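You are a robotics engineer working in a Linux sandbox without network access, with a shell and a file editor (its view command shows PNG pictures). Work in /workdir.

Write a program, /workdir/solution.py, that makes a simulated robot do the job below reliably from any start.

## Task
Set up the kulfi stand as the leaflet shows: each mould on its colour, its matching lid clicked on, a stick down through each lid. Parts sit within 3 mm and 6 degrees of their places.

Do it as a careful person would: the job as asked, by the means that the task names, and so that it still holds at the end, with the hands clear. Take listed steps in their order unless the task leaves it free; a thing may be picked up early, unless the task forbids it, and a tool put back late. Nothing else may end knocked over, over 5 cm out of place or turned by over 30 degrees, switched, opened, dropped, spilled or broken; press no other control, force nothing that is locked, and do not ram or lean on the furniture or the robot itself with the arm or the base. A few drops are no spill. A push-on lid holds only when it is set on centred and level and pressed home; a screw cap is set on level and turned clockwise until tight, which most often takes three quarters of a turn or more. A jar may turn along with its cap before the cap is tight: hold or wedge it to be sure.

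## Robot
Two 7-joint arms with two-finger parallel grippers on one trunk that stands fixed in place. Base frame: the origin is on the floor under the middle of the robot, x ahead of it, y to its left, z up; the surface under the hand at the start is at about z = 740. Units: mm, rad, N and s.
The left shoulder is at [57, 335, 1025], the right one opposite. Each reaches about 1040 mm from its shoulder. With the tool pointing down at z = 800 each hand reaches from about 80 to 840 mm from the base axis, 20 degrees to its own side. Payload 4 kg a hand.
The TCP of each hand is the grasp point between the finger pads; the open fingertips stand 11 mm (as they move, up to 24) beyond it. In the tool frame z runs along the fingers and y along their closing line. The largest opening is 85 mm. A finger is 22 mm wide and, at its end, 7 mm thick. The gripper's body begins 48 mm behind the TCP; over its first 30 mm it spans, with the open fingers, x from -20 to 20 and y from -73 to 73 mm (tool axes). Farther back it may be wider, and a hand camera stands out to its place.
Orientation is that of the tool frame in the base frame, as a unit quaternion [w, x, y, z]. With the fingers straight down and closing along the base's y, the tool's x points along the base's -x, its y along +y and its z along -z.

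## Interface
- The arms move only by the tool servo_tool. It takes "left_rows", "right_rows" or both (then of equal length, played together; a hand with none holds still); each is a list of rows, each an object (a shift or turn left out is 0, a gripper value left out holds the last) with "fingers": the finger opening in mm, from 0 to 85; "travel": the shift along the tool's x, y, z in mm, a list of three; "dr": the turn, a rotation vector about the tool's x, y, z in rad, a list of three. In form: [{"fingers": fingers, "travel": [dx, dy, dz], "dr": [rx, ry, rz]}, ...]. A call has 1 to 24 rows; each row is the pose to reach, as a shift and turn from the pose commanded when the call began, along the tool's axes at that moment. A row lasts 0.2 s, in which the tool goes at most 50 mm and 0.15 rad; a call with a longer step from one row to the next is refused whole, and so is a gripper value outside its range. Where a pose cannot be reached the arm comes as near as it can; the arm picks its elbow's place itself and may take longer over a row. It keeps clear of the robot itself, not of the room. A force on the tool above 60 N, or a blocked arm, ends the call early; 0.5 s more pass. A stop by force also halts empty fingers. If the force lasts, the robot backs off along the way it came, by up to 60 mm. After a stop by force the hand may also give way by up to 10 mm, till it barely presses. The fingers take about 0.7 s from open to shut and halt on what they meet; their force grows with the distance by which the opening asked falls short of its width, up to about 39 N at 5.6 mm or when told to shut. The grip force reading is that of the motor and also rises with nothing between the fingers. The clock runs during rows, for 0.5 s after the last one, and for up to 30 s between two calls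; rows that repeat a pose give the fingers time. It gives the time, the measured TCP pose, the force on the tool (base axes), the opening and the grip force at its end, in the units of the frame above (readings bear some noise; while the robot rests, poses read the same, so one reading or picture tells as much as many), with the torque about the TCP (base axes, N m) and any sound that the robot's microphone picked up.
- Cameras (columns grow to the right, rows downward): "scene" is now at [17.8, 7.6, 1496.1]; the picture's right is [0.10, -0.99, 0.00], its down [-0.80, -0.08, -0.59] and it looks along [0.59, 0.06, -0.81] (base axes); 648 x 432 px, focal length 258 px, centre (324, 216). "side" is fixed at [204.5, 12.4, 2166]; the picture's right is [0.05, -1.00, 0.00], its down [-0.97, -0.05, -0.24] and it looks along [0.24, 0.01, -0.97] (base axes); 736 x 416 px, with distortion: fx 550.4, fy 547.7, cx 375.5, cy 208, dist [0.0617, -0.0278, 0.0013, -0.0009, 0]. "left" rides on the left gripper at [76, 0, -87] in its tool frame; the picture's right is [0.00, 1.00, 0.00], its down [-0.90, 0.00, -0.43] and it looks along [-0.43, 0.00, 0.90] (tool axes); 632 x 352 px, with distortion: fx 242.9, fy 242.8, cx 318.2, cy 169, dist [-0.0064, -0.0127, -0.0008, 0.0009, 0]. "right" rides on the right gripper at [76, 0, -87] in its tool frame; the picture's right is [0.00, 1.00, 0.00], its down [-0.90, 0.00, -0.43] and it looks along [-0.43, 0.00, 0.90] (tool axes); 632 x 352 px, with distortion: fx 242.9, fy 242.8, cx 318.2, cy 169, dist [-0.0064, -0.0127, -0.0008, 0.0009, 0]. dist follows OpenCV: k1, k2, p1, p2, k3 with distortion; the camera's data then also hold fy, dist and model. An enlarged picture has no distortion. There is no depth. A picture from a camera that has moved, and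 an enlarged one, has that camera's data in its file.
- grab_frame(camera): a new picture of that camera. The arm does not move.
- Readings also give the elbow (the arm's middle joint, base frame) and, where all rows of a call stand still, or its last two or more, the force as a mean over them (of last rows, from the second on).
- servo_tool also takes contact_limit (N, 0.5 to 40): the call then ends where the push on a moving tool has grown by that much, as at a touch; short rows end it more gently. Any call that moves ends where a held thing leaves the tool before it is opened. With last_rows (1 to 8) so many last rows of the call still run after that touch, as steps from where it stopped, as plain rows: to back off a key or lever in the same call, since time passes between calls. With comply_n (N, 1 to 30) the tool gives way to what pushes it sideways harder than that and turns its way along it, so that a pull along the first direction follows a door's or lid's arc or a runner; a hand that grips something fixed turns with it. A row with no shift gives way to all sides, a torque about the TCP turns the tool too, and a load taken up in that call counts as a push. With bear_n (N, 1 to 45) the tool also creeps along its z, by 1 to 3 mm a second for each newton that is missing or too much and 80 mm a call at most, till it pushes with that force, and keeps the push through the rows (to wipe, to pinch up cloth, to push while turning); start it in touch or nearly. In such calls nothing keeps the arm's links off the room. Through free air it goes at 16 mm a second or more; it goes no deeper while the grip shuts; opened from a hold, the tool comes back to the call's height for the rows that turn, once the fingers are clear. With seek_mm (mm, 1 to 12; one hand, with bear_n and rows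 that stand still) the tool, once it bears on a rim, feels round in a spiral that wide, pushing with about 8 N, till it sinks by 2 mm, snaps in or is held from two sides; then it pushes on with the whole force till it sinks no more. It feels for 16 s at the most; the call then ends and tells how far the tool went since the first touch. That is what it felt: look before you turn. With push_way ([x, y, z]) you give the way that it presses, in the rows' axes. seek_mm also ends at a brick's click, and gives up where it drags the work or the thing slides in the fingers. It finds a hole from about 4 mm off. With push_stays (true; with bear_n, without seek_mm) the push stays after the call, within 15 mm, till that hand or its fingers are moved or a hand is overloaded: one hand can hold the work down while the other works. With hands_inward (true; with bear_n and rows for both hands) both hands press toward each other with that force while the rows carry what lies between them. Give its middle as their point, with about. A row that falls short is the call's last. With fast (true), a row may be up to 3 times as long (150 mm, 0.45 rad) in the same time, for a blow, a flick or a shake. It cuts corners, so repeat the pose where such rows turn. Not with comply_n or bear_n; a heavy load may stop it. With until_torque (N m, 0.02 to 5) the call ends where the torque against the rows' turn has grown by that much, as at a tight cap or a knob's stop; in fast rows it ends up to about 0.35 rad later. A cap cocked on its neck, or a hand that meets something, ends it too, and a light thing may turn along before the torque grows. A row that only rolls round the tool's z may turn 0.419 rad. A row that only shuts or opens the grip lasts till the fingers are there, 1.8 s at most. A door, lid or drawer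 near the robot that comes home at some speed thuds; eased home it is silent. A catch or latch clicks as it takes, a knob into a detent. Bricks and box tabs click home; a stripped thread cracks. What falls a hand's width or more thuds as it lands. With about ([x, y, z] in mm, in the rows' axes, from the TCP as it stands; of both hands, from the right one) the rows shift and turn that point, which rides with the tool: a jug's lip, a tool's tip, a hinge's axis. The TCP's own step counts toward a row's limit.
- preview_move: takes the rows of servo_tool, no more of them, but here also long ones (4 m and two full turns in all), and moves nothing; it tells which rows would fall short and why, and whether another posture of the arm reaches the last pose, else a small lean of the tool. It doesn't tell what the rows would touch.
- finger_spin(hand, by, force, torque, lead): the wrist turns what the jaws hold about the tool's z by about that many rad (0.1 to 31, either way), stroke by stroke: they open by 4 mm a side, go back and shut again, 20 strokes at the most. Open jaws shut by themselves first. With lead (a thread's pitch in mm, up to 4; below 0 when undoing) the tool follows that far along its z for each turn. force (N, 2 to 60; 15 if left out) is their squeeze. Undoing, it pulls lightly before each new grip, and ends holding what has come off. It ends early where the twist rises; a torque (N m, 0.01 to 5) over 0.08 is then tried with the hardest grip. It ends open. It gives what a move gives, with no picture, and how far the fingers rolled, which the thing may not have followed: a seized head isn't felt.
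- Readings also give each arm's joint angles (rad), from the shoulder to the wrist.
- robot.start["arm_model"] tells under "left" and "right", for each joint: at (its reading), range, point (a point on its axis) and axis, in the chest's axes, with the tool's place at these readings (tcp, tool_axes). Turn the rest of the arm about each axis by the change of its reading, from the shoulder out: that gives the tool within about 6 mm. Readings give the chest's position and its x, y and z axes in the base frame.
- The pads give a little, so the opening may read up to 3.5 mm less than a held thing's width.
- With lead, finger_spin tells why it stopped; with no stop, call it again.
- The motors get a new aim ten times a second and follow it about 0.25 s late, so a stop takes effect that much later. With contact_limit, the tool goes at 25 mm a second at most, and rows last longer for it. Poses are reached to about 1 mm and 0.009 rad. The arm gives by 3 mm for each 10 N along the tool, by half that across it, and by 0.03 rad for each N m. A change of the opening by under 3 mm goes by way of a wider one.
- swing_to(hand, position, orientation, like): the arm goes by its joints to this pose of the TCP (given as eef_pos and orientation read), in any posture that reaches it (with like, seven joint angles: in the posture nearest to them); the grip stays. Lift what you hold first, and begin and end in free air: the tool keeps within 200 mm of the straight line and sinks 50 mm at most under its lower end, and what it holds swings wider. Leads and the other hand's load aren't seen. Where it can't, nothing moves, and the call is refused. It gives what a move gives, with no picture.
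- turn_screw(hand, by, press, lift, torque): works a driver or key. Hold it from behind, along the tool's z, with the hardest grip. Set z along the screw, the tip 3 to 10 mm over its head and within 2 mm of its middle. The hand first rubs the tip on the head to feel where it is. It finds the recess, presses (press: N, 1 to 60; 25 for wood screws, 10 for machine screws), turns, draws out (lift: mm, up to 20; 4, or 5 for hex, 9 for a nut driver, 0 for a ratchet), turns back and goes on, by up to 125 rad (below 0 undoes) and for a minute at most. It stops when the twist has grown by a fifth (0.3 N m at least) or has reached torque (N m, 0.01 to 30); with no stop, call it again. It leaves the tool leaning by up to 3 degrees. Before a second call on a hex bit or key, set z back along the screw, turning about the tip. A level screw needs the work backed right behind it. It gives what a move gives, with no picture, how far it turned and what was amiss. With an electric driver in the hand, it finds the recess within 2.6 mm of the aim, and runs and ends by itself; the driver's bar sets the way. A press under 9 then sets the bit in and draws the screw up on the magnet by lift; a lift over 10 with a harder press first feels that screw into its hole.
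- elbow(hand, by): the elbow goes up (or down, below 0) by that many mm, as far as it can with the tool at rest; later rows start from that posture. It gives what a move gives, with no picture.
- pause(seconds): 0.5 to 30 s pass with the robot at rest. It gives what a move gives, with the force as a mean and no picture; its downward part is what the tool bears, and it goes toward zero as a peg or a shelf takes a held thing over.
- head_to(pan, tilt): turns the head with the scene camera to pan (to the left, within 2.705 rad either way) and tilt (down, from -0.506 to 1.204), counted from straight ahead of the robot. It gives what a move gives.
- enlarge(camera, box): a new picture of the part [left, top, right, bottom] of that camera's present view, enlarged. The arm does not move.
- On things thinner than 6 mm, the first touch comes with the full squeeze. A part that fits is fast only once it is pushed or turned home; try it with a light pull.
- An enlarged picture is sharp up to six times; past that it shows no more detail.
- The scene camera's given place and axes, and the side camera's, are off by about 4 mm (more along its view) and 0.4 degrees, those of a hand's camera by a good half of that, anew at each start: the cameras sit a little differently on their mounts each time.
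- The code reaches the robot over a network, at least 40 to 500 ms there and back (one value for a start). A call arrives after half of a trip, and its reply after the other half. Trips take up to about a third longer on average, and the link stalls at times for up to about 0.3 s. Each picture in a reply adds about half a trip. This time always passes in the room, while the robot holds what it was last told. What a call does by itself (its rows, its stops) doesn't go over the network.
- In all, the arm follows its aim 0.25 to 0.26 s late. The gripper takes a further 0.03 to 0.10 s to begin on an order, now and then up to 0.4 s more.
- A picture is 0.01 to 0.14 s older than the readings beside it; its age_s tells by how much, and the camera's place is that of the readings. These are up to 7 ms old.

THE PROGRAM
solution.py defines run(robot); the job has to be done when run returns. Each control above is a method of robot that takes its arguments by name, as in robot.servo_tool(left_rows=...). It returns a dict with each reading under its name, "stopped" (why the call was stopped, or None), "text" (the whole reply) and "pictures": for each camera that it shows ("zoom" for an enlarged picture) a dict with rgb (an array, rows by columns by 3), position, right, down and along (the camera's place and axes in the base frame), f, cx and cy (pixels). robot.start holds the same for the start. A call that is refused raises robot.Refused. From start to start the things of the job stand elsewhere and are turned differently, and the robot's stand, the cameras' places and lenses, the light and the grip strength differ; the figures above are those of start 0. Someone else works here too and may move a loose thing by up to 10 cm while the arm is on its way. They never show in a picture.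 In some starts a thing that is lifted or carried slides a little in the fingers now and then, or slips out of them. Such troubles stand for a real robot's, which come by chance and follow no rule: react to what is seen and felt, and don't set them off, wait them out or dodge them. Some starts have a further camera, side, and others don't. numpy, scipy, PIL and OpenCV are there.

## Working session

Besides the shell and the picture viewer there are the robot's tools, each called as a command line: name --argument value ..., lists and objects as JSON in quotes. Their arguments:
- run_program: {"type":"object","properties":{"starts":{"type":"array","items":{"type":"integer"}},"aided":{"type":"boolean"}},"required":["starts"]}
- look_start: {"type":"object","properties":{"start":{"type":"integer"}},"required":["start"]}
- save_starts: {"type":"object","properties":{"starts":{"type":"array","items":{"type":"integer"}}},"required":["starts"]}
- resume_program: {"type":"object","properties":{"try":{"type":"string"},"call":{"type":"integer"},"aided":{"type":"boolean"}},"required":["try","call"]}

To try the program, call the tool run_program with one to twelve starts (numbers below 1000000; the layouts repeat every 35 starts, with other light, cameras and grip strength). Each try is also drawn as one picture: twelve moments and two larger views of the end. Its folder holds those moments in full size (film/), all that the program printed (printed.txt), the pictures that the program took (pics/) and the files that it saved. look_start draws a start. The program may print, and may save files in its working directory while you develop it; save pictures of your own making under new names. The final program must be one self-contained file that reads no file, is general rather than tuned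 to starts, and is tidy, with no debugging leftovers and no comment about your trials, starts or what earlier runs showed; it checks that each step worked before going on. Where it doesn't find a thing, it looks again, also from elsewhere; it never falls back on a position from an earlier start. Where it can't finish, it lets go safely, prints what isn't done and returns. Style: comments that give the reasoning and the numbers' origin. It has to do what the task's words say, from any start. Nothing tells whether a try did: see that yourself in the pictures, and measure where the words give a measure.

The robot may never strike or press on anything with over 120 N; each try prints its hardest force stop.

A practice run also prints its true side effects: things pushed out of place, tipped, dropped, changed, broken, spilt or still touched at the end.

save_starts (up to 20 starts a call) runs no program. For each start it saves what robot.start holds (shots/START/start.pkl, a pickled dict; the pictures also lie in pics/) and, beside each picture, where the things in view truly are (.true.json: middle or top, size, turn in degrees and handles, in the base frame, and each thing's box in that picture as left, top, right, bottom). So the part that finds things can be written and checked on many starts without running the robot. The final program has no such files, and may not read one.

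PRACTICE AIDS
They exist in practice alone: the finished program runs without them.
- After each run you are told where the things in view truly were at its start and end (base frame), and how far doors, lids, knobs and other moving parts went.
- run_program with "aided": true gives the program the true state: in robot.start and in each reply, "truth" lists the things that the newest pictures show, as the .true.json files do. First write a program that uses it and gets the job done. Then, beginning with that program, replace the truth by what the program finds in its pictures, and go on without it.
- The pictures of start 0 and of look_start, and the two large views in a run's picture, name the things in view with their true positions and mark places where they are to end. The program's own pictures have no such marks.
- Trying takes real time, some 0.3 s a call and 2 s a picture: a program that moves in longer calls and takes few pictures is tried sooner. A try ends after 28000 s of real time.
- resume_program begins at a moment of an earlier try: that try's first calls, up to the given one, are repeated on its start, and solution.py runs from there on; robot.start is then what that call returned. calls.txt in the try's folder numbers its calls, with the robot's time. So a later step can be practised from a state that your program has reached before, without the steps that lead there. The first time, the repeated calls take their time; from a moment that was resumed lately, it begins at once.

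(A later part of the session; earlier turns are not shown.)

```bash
    _print(*a, **k)
    if 'file' not in k: _log('PRINT', *a)
_init = Job.__init__
def _i(self, robot):
    _J.append(self); _init(self, robot)
    self.rng = np.random.default_rng(int(abs(self.arms[0].pose.p[0] * 10 + self.arms[1].pose.p[1] * 1000))); self.dropped = set()
Job.__init__ = _i
# practice drops: CHAOS = "stick:0.5,lid:0.3"
_play = Arm.play
def _chaos(self, poses, fingers=None, **k):
    J = _J[0]; g = J.held
    if g and g.arm is self and not k and len(poses) >= 7 and np.linalg.norm((poses[-1].p - self.aim.p)[:2]) > 60 and g.part.name not in J.dropped:
        J.dropped.add(g.part.name)
        odds = dict(c.split(':') for c in CHAOS.split(',') if ':' in c)
        if J.rng.random() < float(odds.get(type(g.part.shape).__name__.lower(), 0)):
            n = J.rng.integers(1, min(len(poses), 22) - 1); rows = []
            for i, pose in enumerate(poses[:n + 2]):
                step = self.aim.inverse() * pose
                rows.append({"travel": step.p.tolist(), "dr": rotvec_of(step.R).tolist(), "fingers": 0.0 if i < n else min(85, g.handling.width + 14)})
            J.rig.call("servo_tool", **{f"{self.name}_rows": rows + rows[-1:] * 2}); self.aim = poses[n + 1]
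            _log('CHAOS drop', g.part.name, self.pose.p); self.grip(0)
            return 'chaos: the held thing left the tool'
    return _play(self, poses, fingers, **k)
Arm.play = _chaos
_run = run
def run(robot):
    t0 = time.time()
    try: _run(robot)
    finally:
        _print('calls', _N[0], 'pics', len(_SHOTS), 'real %.0f cpu %.0f' % (time.time() - t0, time.process_time()))
        pickle.dump(_SHOTS, open('fits.pkl', 'wb'))
E
cat > build.sh <<'E'
#!/bin/sh
cd /workdir/dev
cat p1_base.py p1b_dims.py p2_vision.py p3_arm.py p4_scene.py p5_plan.py p6_job.py > ../solution.py
[ "$1" = final ] || sed "s/@CHAOS@/$1/" p9_dev.py >> ../solution.py
python3 -m py_compile ../solution.py && wc -l ../solution.py
E
./build.sh; python3 -m pyflakes ../solution.py 2>&1 | head
sed -i 's/plan_grip(S,arms,p) for p in todo\]/plan_grip(S,arms,p) for p in todo]/; s/g.cost,np.degrees(np.arcsin(-g.hold.axis\[0\]))))/g.cost,np.degrees(np.arcsin(-g.hold.axis[0])))+("W" if g.wayside else ""))/' t10.py; time python3 t10.py
```

```text
2131 ../solution.py
python3.13: No module named pyflakes
0 15s Lh 0.0/0 | Lp 0.0/0 Rg 0.0/0 Rb 0.0/0 Lo 0.7/-5 | Rp 0.1/0 Rb 0.7/0 Lg* 1.8/0 Ro 1.9/-12 | Ls 0.0/0 Ls 0.0/0 Ls 0.0/0 Ls 0.6/-8 |
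1 7s Lh 0.0/0 | Rg 0.0/0 Lo 0.0/0 Lp 0.2/-5 Rb 0.5/-5 | Rb 0.0/0 Rg 0.3/0 Ro 0.4/0 Rp 1.8/-12 | Ls 0.0/0 Ls 0.0/0 Ls 0.1/0 Ls 0.5/-8 |
2 10s Lh 0.7/0 | Rp 0.0/0 Ro 0.0/0 Rg 0.0/0 Rb 0.2/0 | Lo 0.0/0 Rb 0.0/0 Lg* 0.9/0 Rp 1.9/16 | Ls 0.0/0 Ls 0.0/0 Ls 0.0/0 Ls 0.4/-8 |
3 20s Lh 0.0/0 | Rb 0.0/0 Lg 0.0/0 Lp 0.2/-5 Lo 0.5/-5 | Rp 0.0/0 Rb 0.1/0 Rg* 2.2/8 Ro* 3.2/32 | Ls 0.0/0 Ls 0.0/0 Ls 0.0/0 Ls 0.4/-8 |
4 7s Lh 0.0/0 | Lb* 3.1/55 Lg 0.0/0 Rp 0.0/0 Lo 0.2/-5 | Rp 0.0/0 Rg 0.5/0 Rb 0.7/-8 Ro 0.9/-4 | Ls 0.0/0 Ls 0.0/0 Ls 0.0/0 Ls 0.4/-8 |
5 13s Lh 0.0/0 | Rg 0.0/0 Ro 0.0/0 Rp 0.3/-5 Rb 0.8/-10 | Rp 0.6/0 Ro* 1.4/-4 Rb* 1.8/12 Rg 2.6/32 | Ls 0.0/0 Ls 0.0/0 Ls 0.6/-8 Ls 1.4/28 |
6 18s Lh 0.0/0 | Rp 0.0/0 Rg 0.0/0 Rb 0.5/-10 Ro 0.6/-5 | Lp 0.0/0 Ro 0.0/0 Rb 0.6/0 Lg* 3.7/32 | Ls 0.0/0 Ls 0.0/0 Ls 0.2/-4 Ls 1.0/-12 |
7 6s Lh 0.7/0 | Rg 0.0/0 Rp 0.1/0 Rb 0.3/-5 Ro 0.3/-5 | Lo 0.0/0 Rp 0.0/0 Rg 0.0/0 Rb 0.9/-8 | Ls 0.0/0 Ls 0.0/0 Ls 0.3/-8 Ls 1.1/-12 |
8 9s Lh 0.0/0 | Rb 0.0/0 Rg 0.0/0 Ro 0.2/-5 Rp 1.3/-14 | Lp 0.0/0 Rg 0.3/0 Ro 0.6/0 Rb* 1.6/16 | Ls 0.0/0 Ls 0.0/0 Ls 0.0/0 Ls 0.4/-8 |
9 14s Lh 0.1/0 | Rb 0.0/0 Rg 0.0/0 Ro 0.1/0 Rp 0.5/-5 | Rb 0.0/0 Ro* 1.2/0 Rp 1.6/4 Rg* 4.9/-28 | Ls 0.0/0 Ls 0.0/0 Ls 0.3/-8 Ls 0.9/-12 |
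10 10s Lh 0.0/0 | Lp 0.0/0 Lb 0.0/0 Lo 0.5/-5 Lg 0.8/-5 | Lb 0.1/0 Lg 0.3/0 Rp 0.8/-8 Lo 0.9/-4 | Ls 0.0/0 Ls 0.0/0 Ls 0.0/0 Ls 0.4/-8 |
11 16s Lh 0.0/0 | Rb 0.0/0 Ro 0.0/0 Rp 0.0/0 Rg 0.9/-10 | Rp 0.5/0 Ro* 0.6/0 Rb 2.0/0 Rg* 2.4/24 | Ls 0.0/0 Ls 0.1/0 Ls 0.3/-8 Ls 1.1/-12 |
12 8s Lh 0.0/0 | Lg 0.0/0 Rb 0.0/0 Lp 0.0/0 Lo 1.0/-10 | Rp 0.2/0 Lb 0.3/0 Lo 0.3/0 Rg 0.9/0 | Ls 0.0/0 Ls 0.0/0 Ls 0.3/-4 Ls 0.5/-8 |
13 24s Lh 0.0/0 | Lp* 6.5/85W Lg 0.0/0 Lb 1.0/-10 Ro 1.7/25 | Rp 0.9/0 Rb* 1.6/16 Rg 2.1/-16 Lo 3.2/-24 | Ls 0.0/0 Ls 0.0/0 Ls 0.3/-4 Ls 1.1/-12 |
14 8s Lh 0.0/0 | Ro 0.0/0 Rg 0.0/0 Rb 0.2/0 Rp 0.8/-5 | Rp 0.0/0 Ro 0.0/0 Rb 0.7/0 Rg 2.1/16 | Ls 0.0/0 Ls 0.0/0 Ls 0.3/-8 Ls 1.1/-12 |
15 5s Lh 0.7/0 | Lp 0.0/0 Rg 0.0/0 Lb 0.3/-5 Ro 1.3/25 | Lb 0.1/0 Rp 0.2/0 Rg 0.3/0 Ro 0.4/0 | Ls 0.0/0 Ls 0.0/0 Ls 0.1/0 Ls 0.6/-8 |
16 12s Lh 0.0/0 | Lp* 3.6/65 Lo 0.0/0 Lg 0.5/-5 Lb 0.7/-5 | Rb 0.2/0 Lo 1.3/-8 Rg* 2.2/-8 Rp 3.0/32 | Ls 0.0/0 Ls 0.0/0 Ls 0.0/0 Ls 0.4/-8 |
17 10s Lh 0.2/0 | Rb 0.0/0 Lg 0.1/0 Rp 0.2/-5 Ro 0.7/-5 | Rp 0.1/0 Rb* 1.0/-4 Ro 1.1/-4 Rg 3.8/32 | Ls 0.0/0 Ls 0.2/0 Ls 0.5/-8 Ls 1.3/24 |
18 14s Lh 0.0/0 | Ro 0.0/0 Rg 0.0/0 Rp 0.5/-5 Rb 0.5/-5 | Ro 0.0/0 Lp 0.1/0 Lb* 0.8/-8 Rg 1.8/0 | Ls 0.0/0 Ls 0.0/0 Ls 0.0/0 Ls 0.6/-8 |
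19 9s Lh 0.0/0 | Lb* 5.5/85W Lg 0.0/0 Rp 0.0/0 Ro 0.3/-5 | Lo 0.0/0 Rb 0.0/0 Rg 1.3/-8 Rp* 1.5/16 | Ls 0.0/0 Ls 0.0/0 Ls 0.1/0 Ls 0.5/-8 |
real	3m54.853s
user	3m47.308s
sys	0m6.372s
```

```bash
cd /workdir/dev; ./build.sh
```

```text
2131 ../solution.py
```

run_program --starts '[1,2,3,19]' --aided true

```text
start 1: the program ran to its end; ended at 960 s after 570 calls; force stops 0; side effects: none; picture: runs/015_start1/film.png
truly, at the start (base frame, mm): kulfi stand middle [575.0, 0.0, 775.0], turned -90.0 degrees; white mould holder middle [605.0, 323.0, 754.0], turned 15.0 degrees; orange kulfi mould middle [471.0, -94.0, 782.0], turned 48.0 degrees; bamboo stick middle [519.0, 201.0, 817.0], turned -75.0 degrees; green kulfi mould middle [432.0, -321.0, 782.0], turned -48.0 degrees; bamboo stick middle [592.0, 220.0, 817.0], turned -75.0 degrees; pink kulfi mould middle [669.0, 81.0, 782.0], turned 6.0 degrees; bamboo stick middle [666.0, 239.0, 817.0], turned -76.0 degrees; blue kulfi mould middle [708.0, -82.0, 783.0], turned -107.0 degrees; bamboo stick middle [739.0, 258.0, 817.0], turned -75.0 degrees; orange mould lid middle [555.0, -418.0, 750.0], turned 121.0 degrees; green mould lid middle [727.0, -272.0, 760.0], turned -19.0 degrees; pink mould lid middle [815.0, -331.0, 750.0], turned 35.0 degrees; blue mould lid middle [654.0, -348.0, 760.0], turned 16.0 degrees; kulfi parts board middle [616.0, 280.0, 759.0], turned -75.0 degrees; kulfi parts board middle [615.0, -270.0, 749.0], turned -78.0 degrees
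truly, at the end (base frame, mm): kulfi stand middle [575.0, 0.0, 775.0], turned -90.0 degrees; white mould holder middle [575.0, 0.0, 801.0], turned 90.0 degrees; orange kulfi mould middle [576.0, 92.0, 793.0], turned 46.0 degrees; bamboo stick middle [270.0, 609.0, 743.0], turned -129.0 degrees; green kulfi mould middle [576.0, 32.0, 793.0], turned -79.0 degrees; bamboo stick middle [577.0, 31.0, 822.0], turned -78.0 degrees; pink kulfi mould middle [575.0, -32.0, 794.0], turned -58.0 degrees; bamboo stick middle [666.0, 239.0, 817.0], turned -76.0 degrees; blue kulfi mould middle [575.0, -93.0, 793.0], turned -58.0 degrees; bamboo stick middle [739.0, 258.0, 817.0], turned -76.0 degrees; orange mould lid middle [576.0, 92.0, 838.0], turned 120.0 degrees; green mould lid middle [576.0, 32.0, 838.0], turned -15.0 degrees; pink mould lid middle [575.0, -32.0, 838.0], turned 110.0 degrees; blue mould lid middle [575.0, -93.0, 838.0], turned 10.0 degrees
The orange lid is not where it was.
The orange lid is not where it was.
The orange lid is not where it was.
The orange lid is not where it was.
The orange lid is not where it was.
The orange lid is not where it was.
The orange lid is not where it was.
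The orange lid is not where it was.
The orange lid is not where it was.
The orange lid is not where it was.
The orange lid is not where it was.
The orange lid is not where it was.
Not done: stick for the orange mould, stick for the pink mould, stick for the blue mould.
calls 570 pics 157 real 911 cpu 55

start 2: the program ran to its end; ended at 949 s after 603 calls; force stops 0; side effects: none; picture: runs/015_start2/film.png
truly, at the start (base frame, mm): kulfi stand middle [452.0, 26.0, 775.0], turned -20.0 degrees; white mould holder middle [600.0, 315.0, 754.0], turned 14.0 degrees; orange kulfi mould middle [395.0, -368.0, 782.0], turned 63.0 degrees; bamboo stick middle [514.0, 193.0, 817.0], turned -76.0 degrees; green kulfi mould middle [396.0, -285.0, 782.0], turned -37.0 degrees; bamboo stick middle [587.0, 212.0, 817.0], turned -76.0 degrees; pink kulfi mould middle [661.0, -385.0, 782.0], turned 88.0 degrees; bamboo stick middle [661.0, 231.0, 817.0], turned -76.0 degrees; blue kulfi mould middle [673.0, -97.0, 783.0], turned 27.0 degrees; bamboo stick middle [734.0, 250.0, 817.0], turned -75.0 degrees; orange mould lid middle [402.0, -137.0, 750.0], turned -77.0 degrees; green mould lid middle [543.0, -167.0, 756.0], turned 60.0 degrees; pink mould lid middle [819.0, -300.0, 750.0], turned -99.0 degrees; blue mould lid middle [498.0, -434.0, 750.0], turned -2.0 degrees; kulfi parts board middle [593.0, -273.0, 749.0], turned -82.0 degrees; kulfi parts board middle [611.0, 272.0, 759.0], turned -75.0 degrees
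truly, at the end (base frame, mm): kulfi stand middle [452.0, 26.0, 775.0], turned -20.0 degrees; white mould holder middle [452.0, 27.0, 801.0], turned -20.0 degrees; orange kulfi mould middle [364.0, 59.0, 793.0], turned 37.0 degrees; bamboo stick middle [364.0, 59.0, 823.0], turned -106.0 degrees; green kulfi mould middle [422.0, 38.0, 793.0], turned -39.0 degrees; bamboo stick middle [422.0, 39.0, 822.0], turned -78.0 degrees; pink kulfi mould middle [481.0, 15.0, 793.0], turned 92.0 degrees; bamboo stick middle [303.0, 618.0, 743.0], turned -153.0 degrees; blue kulfi mould middle [538.0, -5.0, 793.0], turned 24.0 degrees; bamboo stick middle [734.0, 250.0, 817.0], turned -75.0 degrees; orange mould lid middle [364.0, 59.0, 838.0], turned -74.0 degrees; green mould lid middle [422.0, 38.0, 838.0], turned 116.0 degrees; pink mould lid middle [480.0, 15.0, 838.0], turned -97.0 degrees; blue mould lid middle [538.0, -5.0, 838.0], turned 2.0 degrees
The left arm was stopped: stopped in row 4 (left hand): the held thing left the tool; the commanded pose is now the measured one.
The orange lid is not where it was.
The pink lid is not where it was.
The pink lid is not where it was.
The pink lid is not where it was.
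The pink lid is not where it was.
The pink lid is not where it was.
The pink lid is not where it was.
The pink lid is not where it was.
The pink lid is not where it was.
The pink lid is not where it was.
The pink lid is not where it was.
The pink lid is not where it was.
The pink lid is not where it was.
Not done: stick for the pink mould, stick for the blue mould.
calls 603 pics 180 real 963 cpu 73

start 3: the program ran to its end; ended at 869 s after 570 calls; force stops 0; side effects: none; picture: runs/015_start3/film.png
truly, at the start (base frame, mm): kulfi stand middle [575.0, 50.0, 775.0], turned -90.0 degrees; white mould holder middle [603.0, 369.0, 754.0], turned 13.0 degrees; orange kulfi mould middle [523.0, -182.0, 792.0], turned 168.0 degrees; bamboo stick middle [513.0, 249.0, 817.0], turned -77.0 degrees; green kulfi mould middle [431.0, -48.0, 782.0], turned 152.0 degrees; bamboo stick middle [587.0, 266.0, 817.0], turned -77.0 degrees; pink kulfi mould middle [672.0, 64.0, 782.0], turned 77.0 degrees; bamboo stick middle [661.0, 283.0, 817.0], turned -77.0 degrees; blue kulfi mould middle [581.0, -384.0, 782.0], turned -46.0 degrees; bamboo stick middle [735.0, 299.0, 817.0], turned -77.0 degrees; orange mould lid middle [777.0, -242.0, 758.0], turned 58.0 degrees; green mould lid middle [653.0, -101.0, 755.0], turned 90.0 degrees; pink mould lid middle [487.0, -336.0, 760.0], turned 141.0 degrees; blue mould lid middle [714.0, -334.0, 750.0], turned -29.0 degrees; kulfi parts board middle [603.0, -239.0, 749.0], turned -72.0 degrees; kulfi parts board middle [613.0, 325.0, 759.0], turned -77.0 degrees
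truly, at the end (base frame, mm): kulfi stand middle [575.0, 50.0, 775.0], turned -90.0 degrees; white mould holder middle [574.0, 50.0, 801.0], turned 90.0 degrees; orange kulfi mould middle [575.0, 143.0, 793.0], turned 161.0 degrees; bamboo stick middle [576.0, 144.0, 822.0], turned -80.0 degrees; green kulfi mould middle [575.0, 80.0, 793.0], turned 151.0 degrees; bamboo stick middle [271.0, 608.0, 743.0], turned 46.0 degrees; pink kulfi mould middle [576.0, 19.0, 794.0], turned 15.0 degrees; bamboo stick middle [670.0, 17.0, 749.0], turned -84.0 degrees; blue kulfi mould middle [574.0, -43.0, 793.0], turned -44.0 degrees; bamboo stick middle [735.0, 299.0, 817.0], turned -77.0 degrees; orange mould lid middle [575.0, 143.0, 838.0], turned 106.0 degrees; green mould lid middle [575.0, 80.0, 838.0], turned 27.0 degrees; pink mould lid middle [575.0, 19.0, 838.0], turned 162.0 degrees; blue mould lid middle [574.0, -43.0, 838.0], turned -26.0 degrees
The stick for the pink mould is not in its seat.
The stick for the pink mould is not to be seen.
The green lid is not where it was.
The green lid is not where it was.
The green lid is not where it was.
The green lid is not where it was.
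The green lid is not where it was.
The green lid is not where it was.
The green lid is not where it was.
The green lid is not where it was.
The green lid is not where it was.
The green lid is not where it was.
The green lid is not where it was.
The green lid is not where it was.
Not done: stick for the green mould, stick for the pink mould, stick for the blue mould.
calls 570 pics 191 real 879 cpu 88

start 19: the program ran to its end; ended at 310 s after 221 calls; force stops 0; side effects: none; picture: runs/015_start19/film.png
truly, at the start (base frame, mm): kulfi stand middle [575.0, 0.0, 775.0], turned -90.0 degrees; white mould holder middle [605.0, 314.0, 754.0], turned 12.0 degrees; orange kulfi mould middle [654.0, -270.0, 792.0], turned 46.0 degrees; bamboo stick middle [514.0, 196.0, 817.0], turned -78.0 degrees; green kulfi mould middle [465.0, -12.0, 782.0], turned 6.0 degrees; bamboo stick middle [588.0, 211.0, 817.0], turned -78.0 degrees; pink kulfi mould middle [575.0, -334.0, 792.0], turned 55.0 degrees; bamboo stick middle [662.0, 227.0, 817.0], turned -78.0 degrees; blue kulfi mould middle [655.0, -124.0, 757.0], turned -178.0 degrees; bamboo stick middle [736.0, 243.0, 817.0], turned -78.0 degrees; orange mould lid middle [445.0, -154.0, 750.0], turned 124.0 degrees; green mould lid middle [800.0, -353.0, 750.0], turned 57.0 degrees; pink mould lid middle [482.0, -380.0, 758.0], turned 6.0 degrees; blue mould lid middle [430.0, -294.0, 750.0], turned 40.0 degrees; kulfi parts board middle [614.0, 270.0, 759.0], turned -78.0 degrees; kulfi parts board middle [617.0, -274.0, 749.0], turned -78.0 degrees
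truly, at the end (base frame, mm): kulfi stand middle [575.0, 0.0, 775.0], turned -90.0 degrees; white mould holder middle [575.0, 1.0, 801.0], turned -90.0 degrees; orange kulfi mould middle [576.0, 93.0, 793.0], turned 107.0 degrees; bamboo stick middle [514.0, 196.0, 817.0], turned -78.0 degrees; green kulfi mould middle [576.0, 31.0, 793.0], turned 69.0 degrees; bamboo stick middle [588.0, 211.0, 817.0], turned -78.0 degrees; pink kulfi mould middle [574.0, -31.0, 794.0], turned 52.0 degrees; bamboo stick middle [662.0, 227.0, 817.0], turned -78.0 degrees; blue kulfi mould middle [655.0, -124.0, 757.0], turned -178.0 degrees; bamboo stick middle [737.0, 243.0, 817.0], turned -78.0 degrees; orange mould lid middle [445.0, -154.0, 750.0], turned 124.0 degrees; green mould lid middle [800.0, -353.0, 750.0], turned 57.0 degrees; pink mould lid middle [482.0, -380.0, 758.0], turned 6.0 degrees; blue mould lid middle [430.0, -294.0, 750.0], turned 40.0 degrees
There is no way to grip the blue mould.
There is no way to grip the blue mould.
There is no way to grip the blue mould.
There is no way to grip the blue mould.
There is no way to grip the blue mould.
There is no way to grip the blue mould.
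There is no way to grip the blue mould.
There is no way to grip the blue mould.
There is no way to grip the blue mould.
Not done: blue mould, orange lid, green lid, pink lid, blue lid, stick for the orange mould, stick for the green mould, stick for the pink mould, stick for the blue mould.
calls 221 pics 92 real 281 cpu 51
```

```bash
cd /workdir; grep -h "CALIB\|STAND" runs/015*/log.txt; grep -v "    fit\|   press\|grip \|sink\|settle\|last look" runs/015_start1/log.txt | cut -c1-170 | sed -n '4,70p'; grep "fit.*orange lid" runs/015_start1/log.txt | tail -3
```

```text
[23 t57] CALIB right [574.8   0.5 750.7] -90.15 [ 0.1  0.4 -5.8 -0.2 -0.2  0.1]
[43 t95] CALIB left [574.5   0.9 750.7] -90.04 [ 1.   1.3  3.8  0.1 -0.3 -0.1]
[19 t38] CALIB right [575.5   0.2 750.7] -89.86 [-4.  -0.8  2.8  0.1  0.2 -0.1]
[32 t61] CALIB left [575.3  -0.4 750.7] -90.05 [-1.2 -2.6  1.   0.   0.   0. ]
[95 t142] STAND MOVED [576.9  -0.1 750.7] -89.10
[22 t46] CALIB right [452.3  26.  750.7] -20.58 [-0.3  0.9 -3.   0.1  0.2  0.3]
[40 t78] CALIB left [451.4  25.2 750.7] -20.34 [ 0.8 -1.4  4.7  0.1  0.  -0.1]
[19 t41] CALIB right [575.5  50.1 750.7] -90.21 [-1.8  2.3  0.6  0.2 -0.1 -0. ]
[32 t65] CALIB left [575.3  49.4 750.7] -89.90 [-0.8 -1.3  0.8 -0.1 -0.   0.1]
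[260 t403] STAND MOVED [575.3  50.2 750.7] -90.77
[364 t559] STAND MOVED [575.1  49.3 750.7] -89.96
[43 t95] SURVEY 4 missing [] [('stand', 575, 1, 751, 0), ('leaflet', 781, 17, 740, 0), ('board wit', 616, 281, 750, 0), ('board wit', 612, -270, 750, 0), ('holder', 604, 
[46 t101]   seen holder [604.4 323.7 753.3] tilt 0  ERR [-0.6  0.7 -0.7] tilt 0
[56 t118] FETCHED holder left lean -0 cost 0.5 [-0.6  0.  17.8] 
[62 t128]   in hand [ 0.3 -0.3 18. ] lean -0.1 0.2  ERR [-0.2  0.8 -0.1] tilt 0
[78 t152] JUDGED 1 holder True [ 0.5 -0.3 -0.6] tilt 0.3  ERR [-0.9  1.4 -0.6] tilt 0
[82 t159]   seen orange mould [470.7 -93.4 782.6] tilt 0  ERR [-0.3  0.6  0.6] tilt 0
[88 t170] FETCHED orange mould left lean -0 cost 0.0 [0.2 0.  8.8] 
[94 t178]   in hand [ 0.3 -0.1  8.9] lean 0.1 0.2  ERR [-1.   0.6 -0.5] tilt 0
[103 t194] JUDGED 1 orange mould True [ 1.2 -0.2  0.6] tilt 0.2  ERR [0.  0.5 0.8] tilt 0
[108 t204]   seen green mould [ 432.2 -320.8  782.4] tilt 0  ERR [0.2 0.2 0.4] tilt 0
[118 t220] FETCHED green mould right lean -0 cost 0.0 [1.  0.  8.7] 
[124 t230]   in hand [ 1.  -0.3  9.1] lean -0.1 -0.1  ERR [-0.1 -0.  -0.6] tilt 0
[134 t246] JUDGED 1 green mould True [0.7 1.1 0.7] tilt 0.2  ERR [ 0.4 -0.3  0.9] tilt 0
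[138 t256]   seen pink mould [668.8  81.8 782.4] tilt 0  ERR [-0.2  0.8  0.4] tilt 0
[145 t269] FETCHED pink mould left lean -5 cost 0.2 [-0.2  0.   9. ] 
[151 t278]   in hand [-0.6  0.3  8.7] lean -4.9 1.1  ERR [-0.2  0.5  0.2] tilt 1
[160 t293] JUDGED 1 pink mould True [-0.8  0.3  0.8] tilt 0.4  ERR [-0.2  0.   1. ] tilt 0
[167 t307]   seen blue mould [708.1 -81.5 782.5] tilt 0  ERR [ 0.1  0.5 -0.5] tilt 0
[174 t320] FETCHED blue mould right lean -5 cost 0.5 [-1.2  0.   9.2] 
[180 t329]   in hand [-0.9 -0.7  9.8] lean -5.0 0.5  ERR [-0.3  0.5 -0.1] tilt 0
[191 t347] JUDGED 1 blue mould True [ 2.  -0.1  0.6] tilt 0.3  ERR [-0.5  0.6  0.8] tilt 0
[196 t355]   seen blue lid [ 653.8 -348.6  756. ] tilt 0  ERR [-0.2 -0.6  0.5] tilt 0
[204 t369] FETCHED blue lid right lean -0 cost 0.0 [ 0.4  0.  18.1] 
[210 t379]   in hand [ 0.5 -0.  18.8] lean 0.3 -0.2  ERR [-0.1 -0.2 -0.4] tilt 0
[221 t394]   in hand [ 0.5 -0.4 18.6] lean 0.3 -0.2  ERR [ 0.5  0.6 -0.6] tilt 0
[233 t411]   in hand [ 0.4 -0.2 19.3] lean 0.6 -0.1  ERR [ 0.2  0.3 -0.3] tilt 0
[247 t430]   !! servo_tool None snap [ 329.2  559.8 1060.9] [574.6 -93.5 851.1]
[254 t440] JUDGED 1 blue lid False [-0.3 -0.8 -1.1] tilt 0.3  ERR [ 0.1 -0.1 -1.4] tilt 0
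[260 t452] JUDGED 2 blue lid True [-0.7 -0.3 -1. ] tilt 0.2  ERR [-0.2  0.3 -1.3] tilt 0
[266 t461]   seen green lid [ 726.9 -272.1  755.7] tilt 0  ERR [-0.1 -0.1  0.2] tilt 0
[275 t476] FETCHED green lid right lean -0 cost 0.3 [ 1.3  0.  16.5] 
[281 t485]   in hand [ 1.2 -0.7 17.1] lean 0.3 0.0  ERR [-0.4  0.1 -1. ] tilt 0
[296 t507]   !! servo_tool None snap [ 329.3  559.7 1061. ] [574.8  30.8 849.3]
[303 t517] JUDGED 1 green lid True [ 1.1  1.3 -0.3] tilt 0.1  ERR [-0.2  1.  -0.6] tilt 0
[307 t526]   seen orange lid [ 555.3 -418.   746. ] tilt 0  ERR [0.3 0.  0.5] tilt 0
[313 t536] FETCHED orange lid right lean -0 cost 0.4 [ 0.4  0.  16.4] 
[319 t547]   in hand [-0.2  0.  17.1] lean 0.1 -0.3  ERR [-0.4  0.2  0. ] tilt 0
[333 t567]   !! servo_tool None snap [ 329.3  559.7 1061. ] [576.   93.5 849.3]
[339 t575] JUDGED 1 orange lid False [ 0.7 -0.6 -0.7] tilt 0.4  ERR [-0.5  0.1 -1.1] tilt 0
[345 t587] JUDGED 2 orange lid False [ 0.7 -0.6 -0.7] tilt 0.4  ERR [-0.5  0.1 -1.1] tilt 0
[350 t597]   seen pink lid [ 815.1 -330.3  746.1] tilt 0  ERR [0.1 0.7 0.6] tilt 0
[359 t613] FETCHED pink lid right lean -12 cost 1.8 [-3.3  0.  18.1] 
[365 t624]   in hand [-2.7 -0.7 19.1] lean -11.4 0.3  ERR [-0.7  0.3 -0.1] tilt 0
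[379 t644]   !! servo_tool None snap [ 329.3  559.7 1061. ] [574.7 -31.2 851.9]
[387 t655] JUDGED 1 pink lid True [-0.3 -1.2  0.1] tilt 0.2  ERR [-0.8  0.5 -0.2] tilt 0
[393 t666]   seen stick for the green mould [593.1 220.  817.5] tilt 1  ERR [ 1.1 -0.   0.5] tilt 0
[401 t681] FETCHED stick for the green mould left lean -0 cost 0.0 [ 2.6  0.  10.3] 
[406 t688]   in hand [ 0.4 -0.4 12.5] lean 0.2 -0.0  ERR [-2.3  0.8 -2.1] tilt 0
[418 t709] JUDGED 1 stick for the green mould True [ 1.   0.3 -2.2] tilt 0.1  ERR [-1.3  1.  -1.2] tilt 0
[422 t714]   seen stick for the orange mould [519.1 200.4 817.4] tilt 0  ERR [0.1 0.4 0.4] tilt 0
[430 t728] FETCHED stick for the orange mould left lean -0 cost 0.0 [ 0.1  0.  10.1] 
[435 t735]   in hand [-2.2  0.5 12.5] lean 0.5 -0.1  ERR [-0.9  1.9 -2.2] tilt 0
[436 t735] PRINT The orange lid is not where it was.
[442 t742] SURVEY 439 missing [] [('stand', 575, 1, 751, 0), ('leaflet', 781, 17, 740, 0), ('board wit', 614, 281, 750, 0), ('board wit', 612, -269, 750, 0)]
[445 t751]   in hand [-3.4  0.3 14.3] lean 0.9 -0.1  ERR [-1.4  3.  -3.9] tilt 1
[446 t751] PRINT The orange lid is not where it was.
[453 t760] SURVEY 450 missing [] [('stand', 575, 1, 751, 0), ('leaflet', 781, 17, 740, 0), ('board wit', 614, 281, 750, 0), ('board wit', 612, -269, 750, 0)]
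[456 t769]   in hand [-4.4  0.3 16.2] lean 1.1 -0.1  ERR [-2.9  3.3 -6. ] tilt 1
[457 t769] PRINT The orange lid is not where it was.
[464 t777] SURVEY 461 missing [] [('stand', 575, 1, 751, 0), ('leaflet', 781, 17, 740, 0), ('board wit', 614, 281, 750, 0), ('board wit', 612, -269, 750, 0)]
[467 t786]   in hand [-4.7  0.4 17.5] lean 0.9 -0.0  ERR [-3.1  3.6 -6.5] tilt 1
[468 t786] PRINT The orange lid is not where it was.
[475 t795] SURVEY 472 missing [] [('stand', 575, 1, 751, 0), ('leaflet', 781, 17, 740, 0), ('board wit', 615, 281, 750, 0), ('board wit', 612, -269, 750, 0)]
[478 t804]   in hand [-4.4  0.1 18.2] lean 0.7 0.0  ERR [-3.4  3.3 -8.2] tilt 1
[479 t804] PRINT The orange lid is not where it was.
[486 t812] SURVEY 483 missing [] [('stand', 575, 1, 751, 0), ('leaflet', 781, 17, 740, 0), ('board wit', 615, 281, 750, 0), ('board wit', 612, -269, 750, 0)]
[489 t822]   in hand [-4.2  0.1 18.9] lean 0.6 -0.1  ERR [-3.1  3.6 -8. ] tilt 1
[534 t892]     fit 534 orange lid [575.5  93.  832.6] d [-0.  -0.   0.2] tilt 0.2 sup 0.85 fill 0.00 n 158
[543 t907]     fit 543 orange lid [575.6  92.8 832.6] d [ 0.1 -0.2  0.1] tilt 0.2 sup 0.84 fill 0.00 n 158
[555 t926]     fit 555 orange lid [575.7  92.9 832.6] d [ 0.1 -0.1  0.2] tilt 0.2 sup 0.84 fill 0.00 n 157
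```

```bash
cd /workdir/dev; ls; wc -l p*.py; cat build.sh; cat p1_base.py p1b_dims.py
```

```text
build.sh
col.py
fit1.py
g.py
lib.py
old013
p1_base.py
p1b_dims.py
p2_vision.py
p3_arm.py
p4_scene.py
p5_plan.py
p6_job.py
p9_dev.py
show.py
t1.py
t10.py
t2.py
t3.py
t4.py
t5.py
t6.py
t7.py
t8.py
t9.py
x0.py
x_collect.py
x_fine.py
x_phys.py
x_side.py
   104 p1_base.py
    27 p1b_dims.py
   506 p2_vision.py
   241 p3_arm.py
   339 p4_scene.py
   235 p5_plan.py
   588 p6_job.py
    91 p9_dev.py
  2131 total
#!/bin/sh
cd /workdir/dev
cat p1_base.py p1b_dims.py p2_vision.py p3_arm.py p4_scene.py p5_plan.py p6_job.py > ../solution.py
[ "$1" = final ] || sed "s/@CHAOS@/$1/" p9_dev.py >> ../solution.py
python3 -m py_compile ../solution.py && wc -l ../solution.py
import itertools
from functools import lru_cache

import cv2
import numpy as np
from scipy.ndimage import gaussian_filter1d, map_coordinates
from scipy.spatial import ConvexHull
from scipy.spatial.transform import Rotation

UP = np.array([0.0, 0.0, 1.0])
TAU = 2 * np.pi


class Trouble(Exception):
    """A step did not work out; the caller looks at the table afresh."""


# ---------------------------------------------------------------------------
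# Poses
# ---------------------------------------------------------------------------

def unit(v):
    v = np.asarray(v, float)
    return v / np.maximum(np.linalg.norm(v, axis=-1, keepdims=True), 1e-12)


def turn(rotvec):
    return Rotation.from_rotvec(rotvec).as_matrix()


def rotvec_of(R):
    return Rotation.from_matrix(R).as_rotvec()


def swing(a, b):
    """Rotation vector of the shortest turn from direction a to direction b."""
    c = np.cross(a, b)
    s = np.linalg.norm(c)
    if s < 1e-9:
        return np.zeros(3) if np.dot(a, b) > 0 else np.pi * unit(np.cross(a, [0.6, 0.8, 0.1]))
    return c / s * np.arctan2(s, np.dot(a, b))


def angle_between(a, b):
    return float(np.arccos(np.clip(np.dot(unit(a), unit(b)), -1, 1)))


def wrap(a):
    return (a + np.pi) % TAU - np.pi


class Pose:
    """A place p and axes R (columns); a * b chains them, a(points) maps points."""

    def __init__(self, p=(0, 0, 0), R=None):
        self.p = np.array(p, float)
        self.R = np.eye(3) if R is None else np.array(R, float)

    def __mul__(self, other):
        return Pose(self(other.p), self.R @ other.R)

    def __call__(self, points):
        return np.asarray(points, float) @ self.R.T + self.p

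    def inverse(self):
        return Pose(-self.R.T @ self.p, self.R.T)

    def shifted(self, by):
        return Pose(self.p + by, self.R)

    def raised(self, by):
        return self.shifted(by * UP)

    @property
    def axis(self):
        return self.R[:, 2]

    @property
    def yaw(self):
        return float(np.arctan2(self.R[1, 0], self.R[0, 0]))

    @property
    def tilt(self):
        return angle_between(self.axis, UP)


def level(p, yaw=0.0):
    return Pose(p, turn(yaw * UP))


def along(p, axis):
    """Pose of a round thing with its foot at p and this axis."""
    return Pose(p, turn(swing(UP, unit(axis))))


def pointing_down(heading):
    """Tool axes with the fingers down and the hand camera looking along heading."""
    return turn(heading * UP) @ np.diag([-1.0, 1.0, -1.0])


def lean_and_heading(R):
    lean = swing(-UP, R[:, 2])
    x = turn(-lean) @ R[:, 0]
    return lean, np.arctan2(-x[1], -x[0])
# ---------------------------------------------------------------------------
# The set's dimensions (mm), measured in calibrated close-ups. Lengths and
# widths of plates (_L, _W) are halves, counted from the middle.
# ---------------------------------------------------------------------------

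TABLE = 740.0
TABLE_X, TABLE_Y = (200.0, 1030.0), (-760.0, 760.0)   # where things are looked for
COLOURS = ("orange", "green", "pink", "blue")   # in their order along the stand
SEATS = (-93.0, -31.0, 31.0, 93.0)
STAND_L, STAND_W, STAND_T = 148.0, 45.0, 10.7
STRIPE_L, STRIPE_W = 43.0, 19.75
RING_R, RING_H = 19.0, 4.0
POST_X, POST_R, POST_H, PIN_R, PIN_TOP = 133.0, 8.0, 46.3, 3.5, 60.3
HOLDER_L, HOLDER_W, HOLDER_T = 146.0, 28.0, 4.0
HOLE_R, PIN_HOLE_R = 20.35, 4.6
MOULD_H, MOULD_R, MOULD_FOOT_R, MOULD_MOUTH_R, MOULD_CONE_H = 85.0, 21.4, 11.85, 19.65, 74.2
MOULD_SLOPE = np.arctan((MOULD_R - MOULD_FOOT_R) / MOULD_CONE_H)
LID_R, LID_H, LID_MOUTH_R = 25.13, 12.0, 22.5
COLLAR_R, COLLAR_MOUTH_R, COLLAR_TOP = 7.5, 5.75, 21.0
LID_SEAT = 76.5      # of a clicked lid's lower rim above the mould's foot
STICK_R, STICK_LENGTH = 3.0, 135.0
STICK_SEAT = 4.8     # of a stick's tip above the mould's foot
BOARD_W, BOARD_L, BOARD_T = 90.0, 155.0, 10.0
BOARD_ROW = (-114.0, -38.0, 38.0, 114.0)   # sockets for sticks on one board, rings on the other
SOCKET_X, SOCKET_R, SOCKET_H = 51.5, 11.0, 28.0
BOARD_RING_X, BOARD_RING_R, BOARD_RING_H = -50.5, 21.0, 8.0
LEAFLET_W, LEAFLET_H, LEAFLET_BACK = 210.0, 265.0, 130.0
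```

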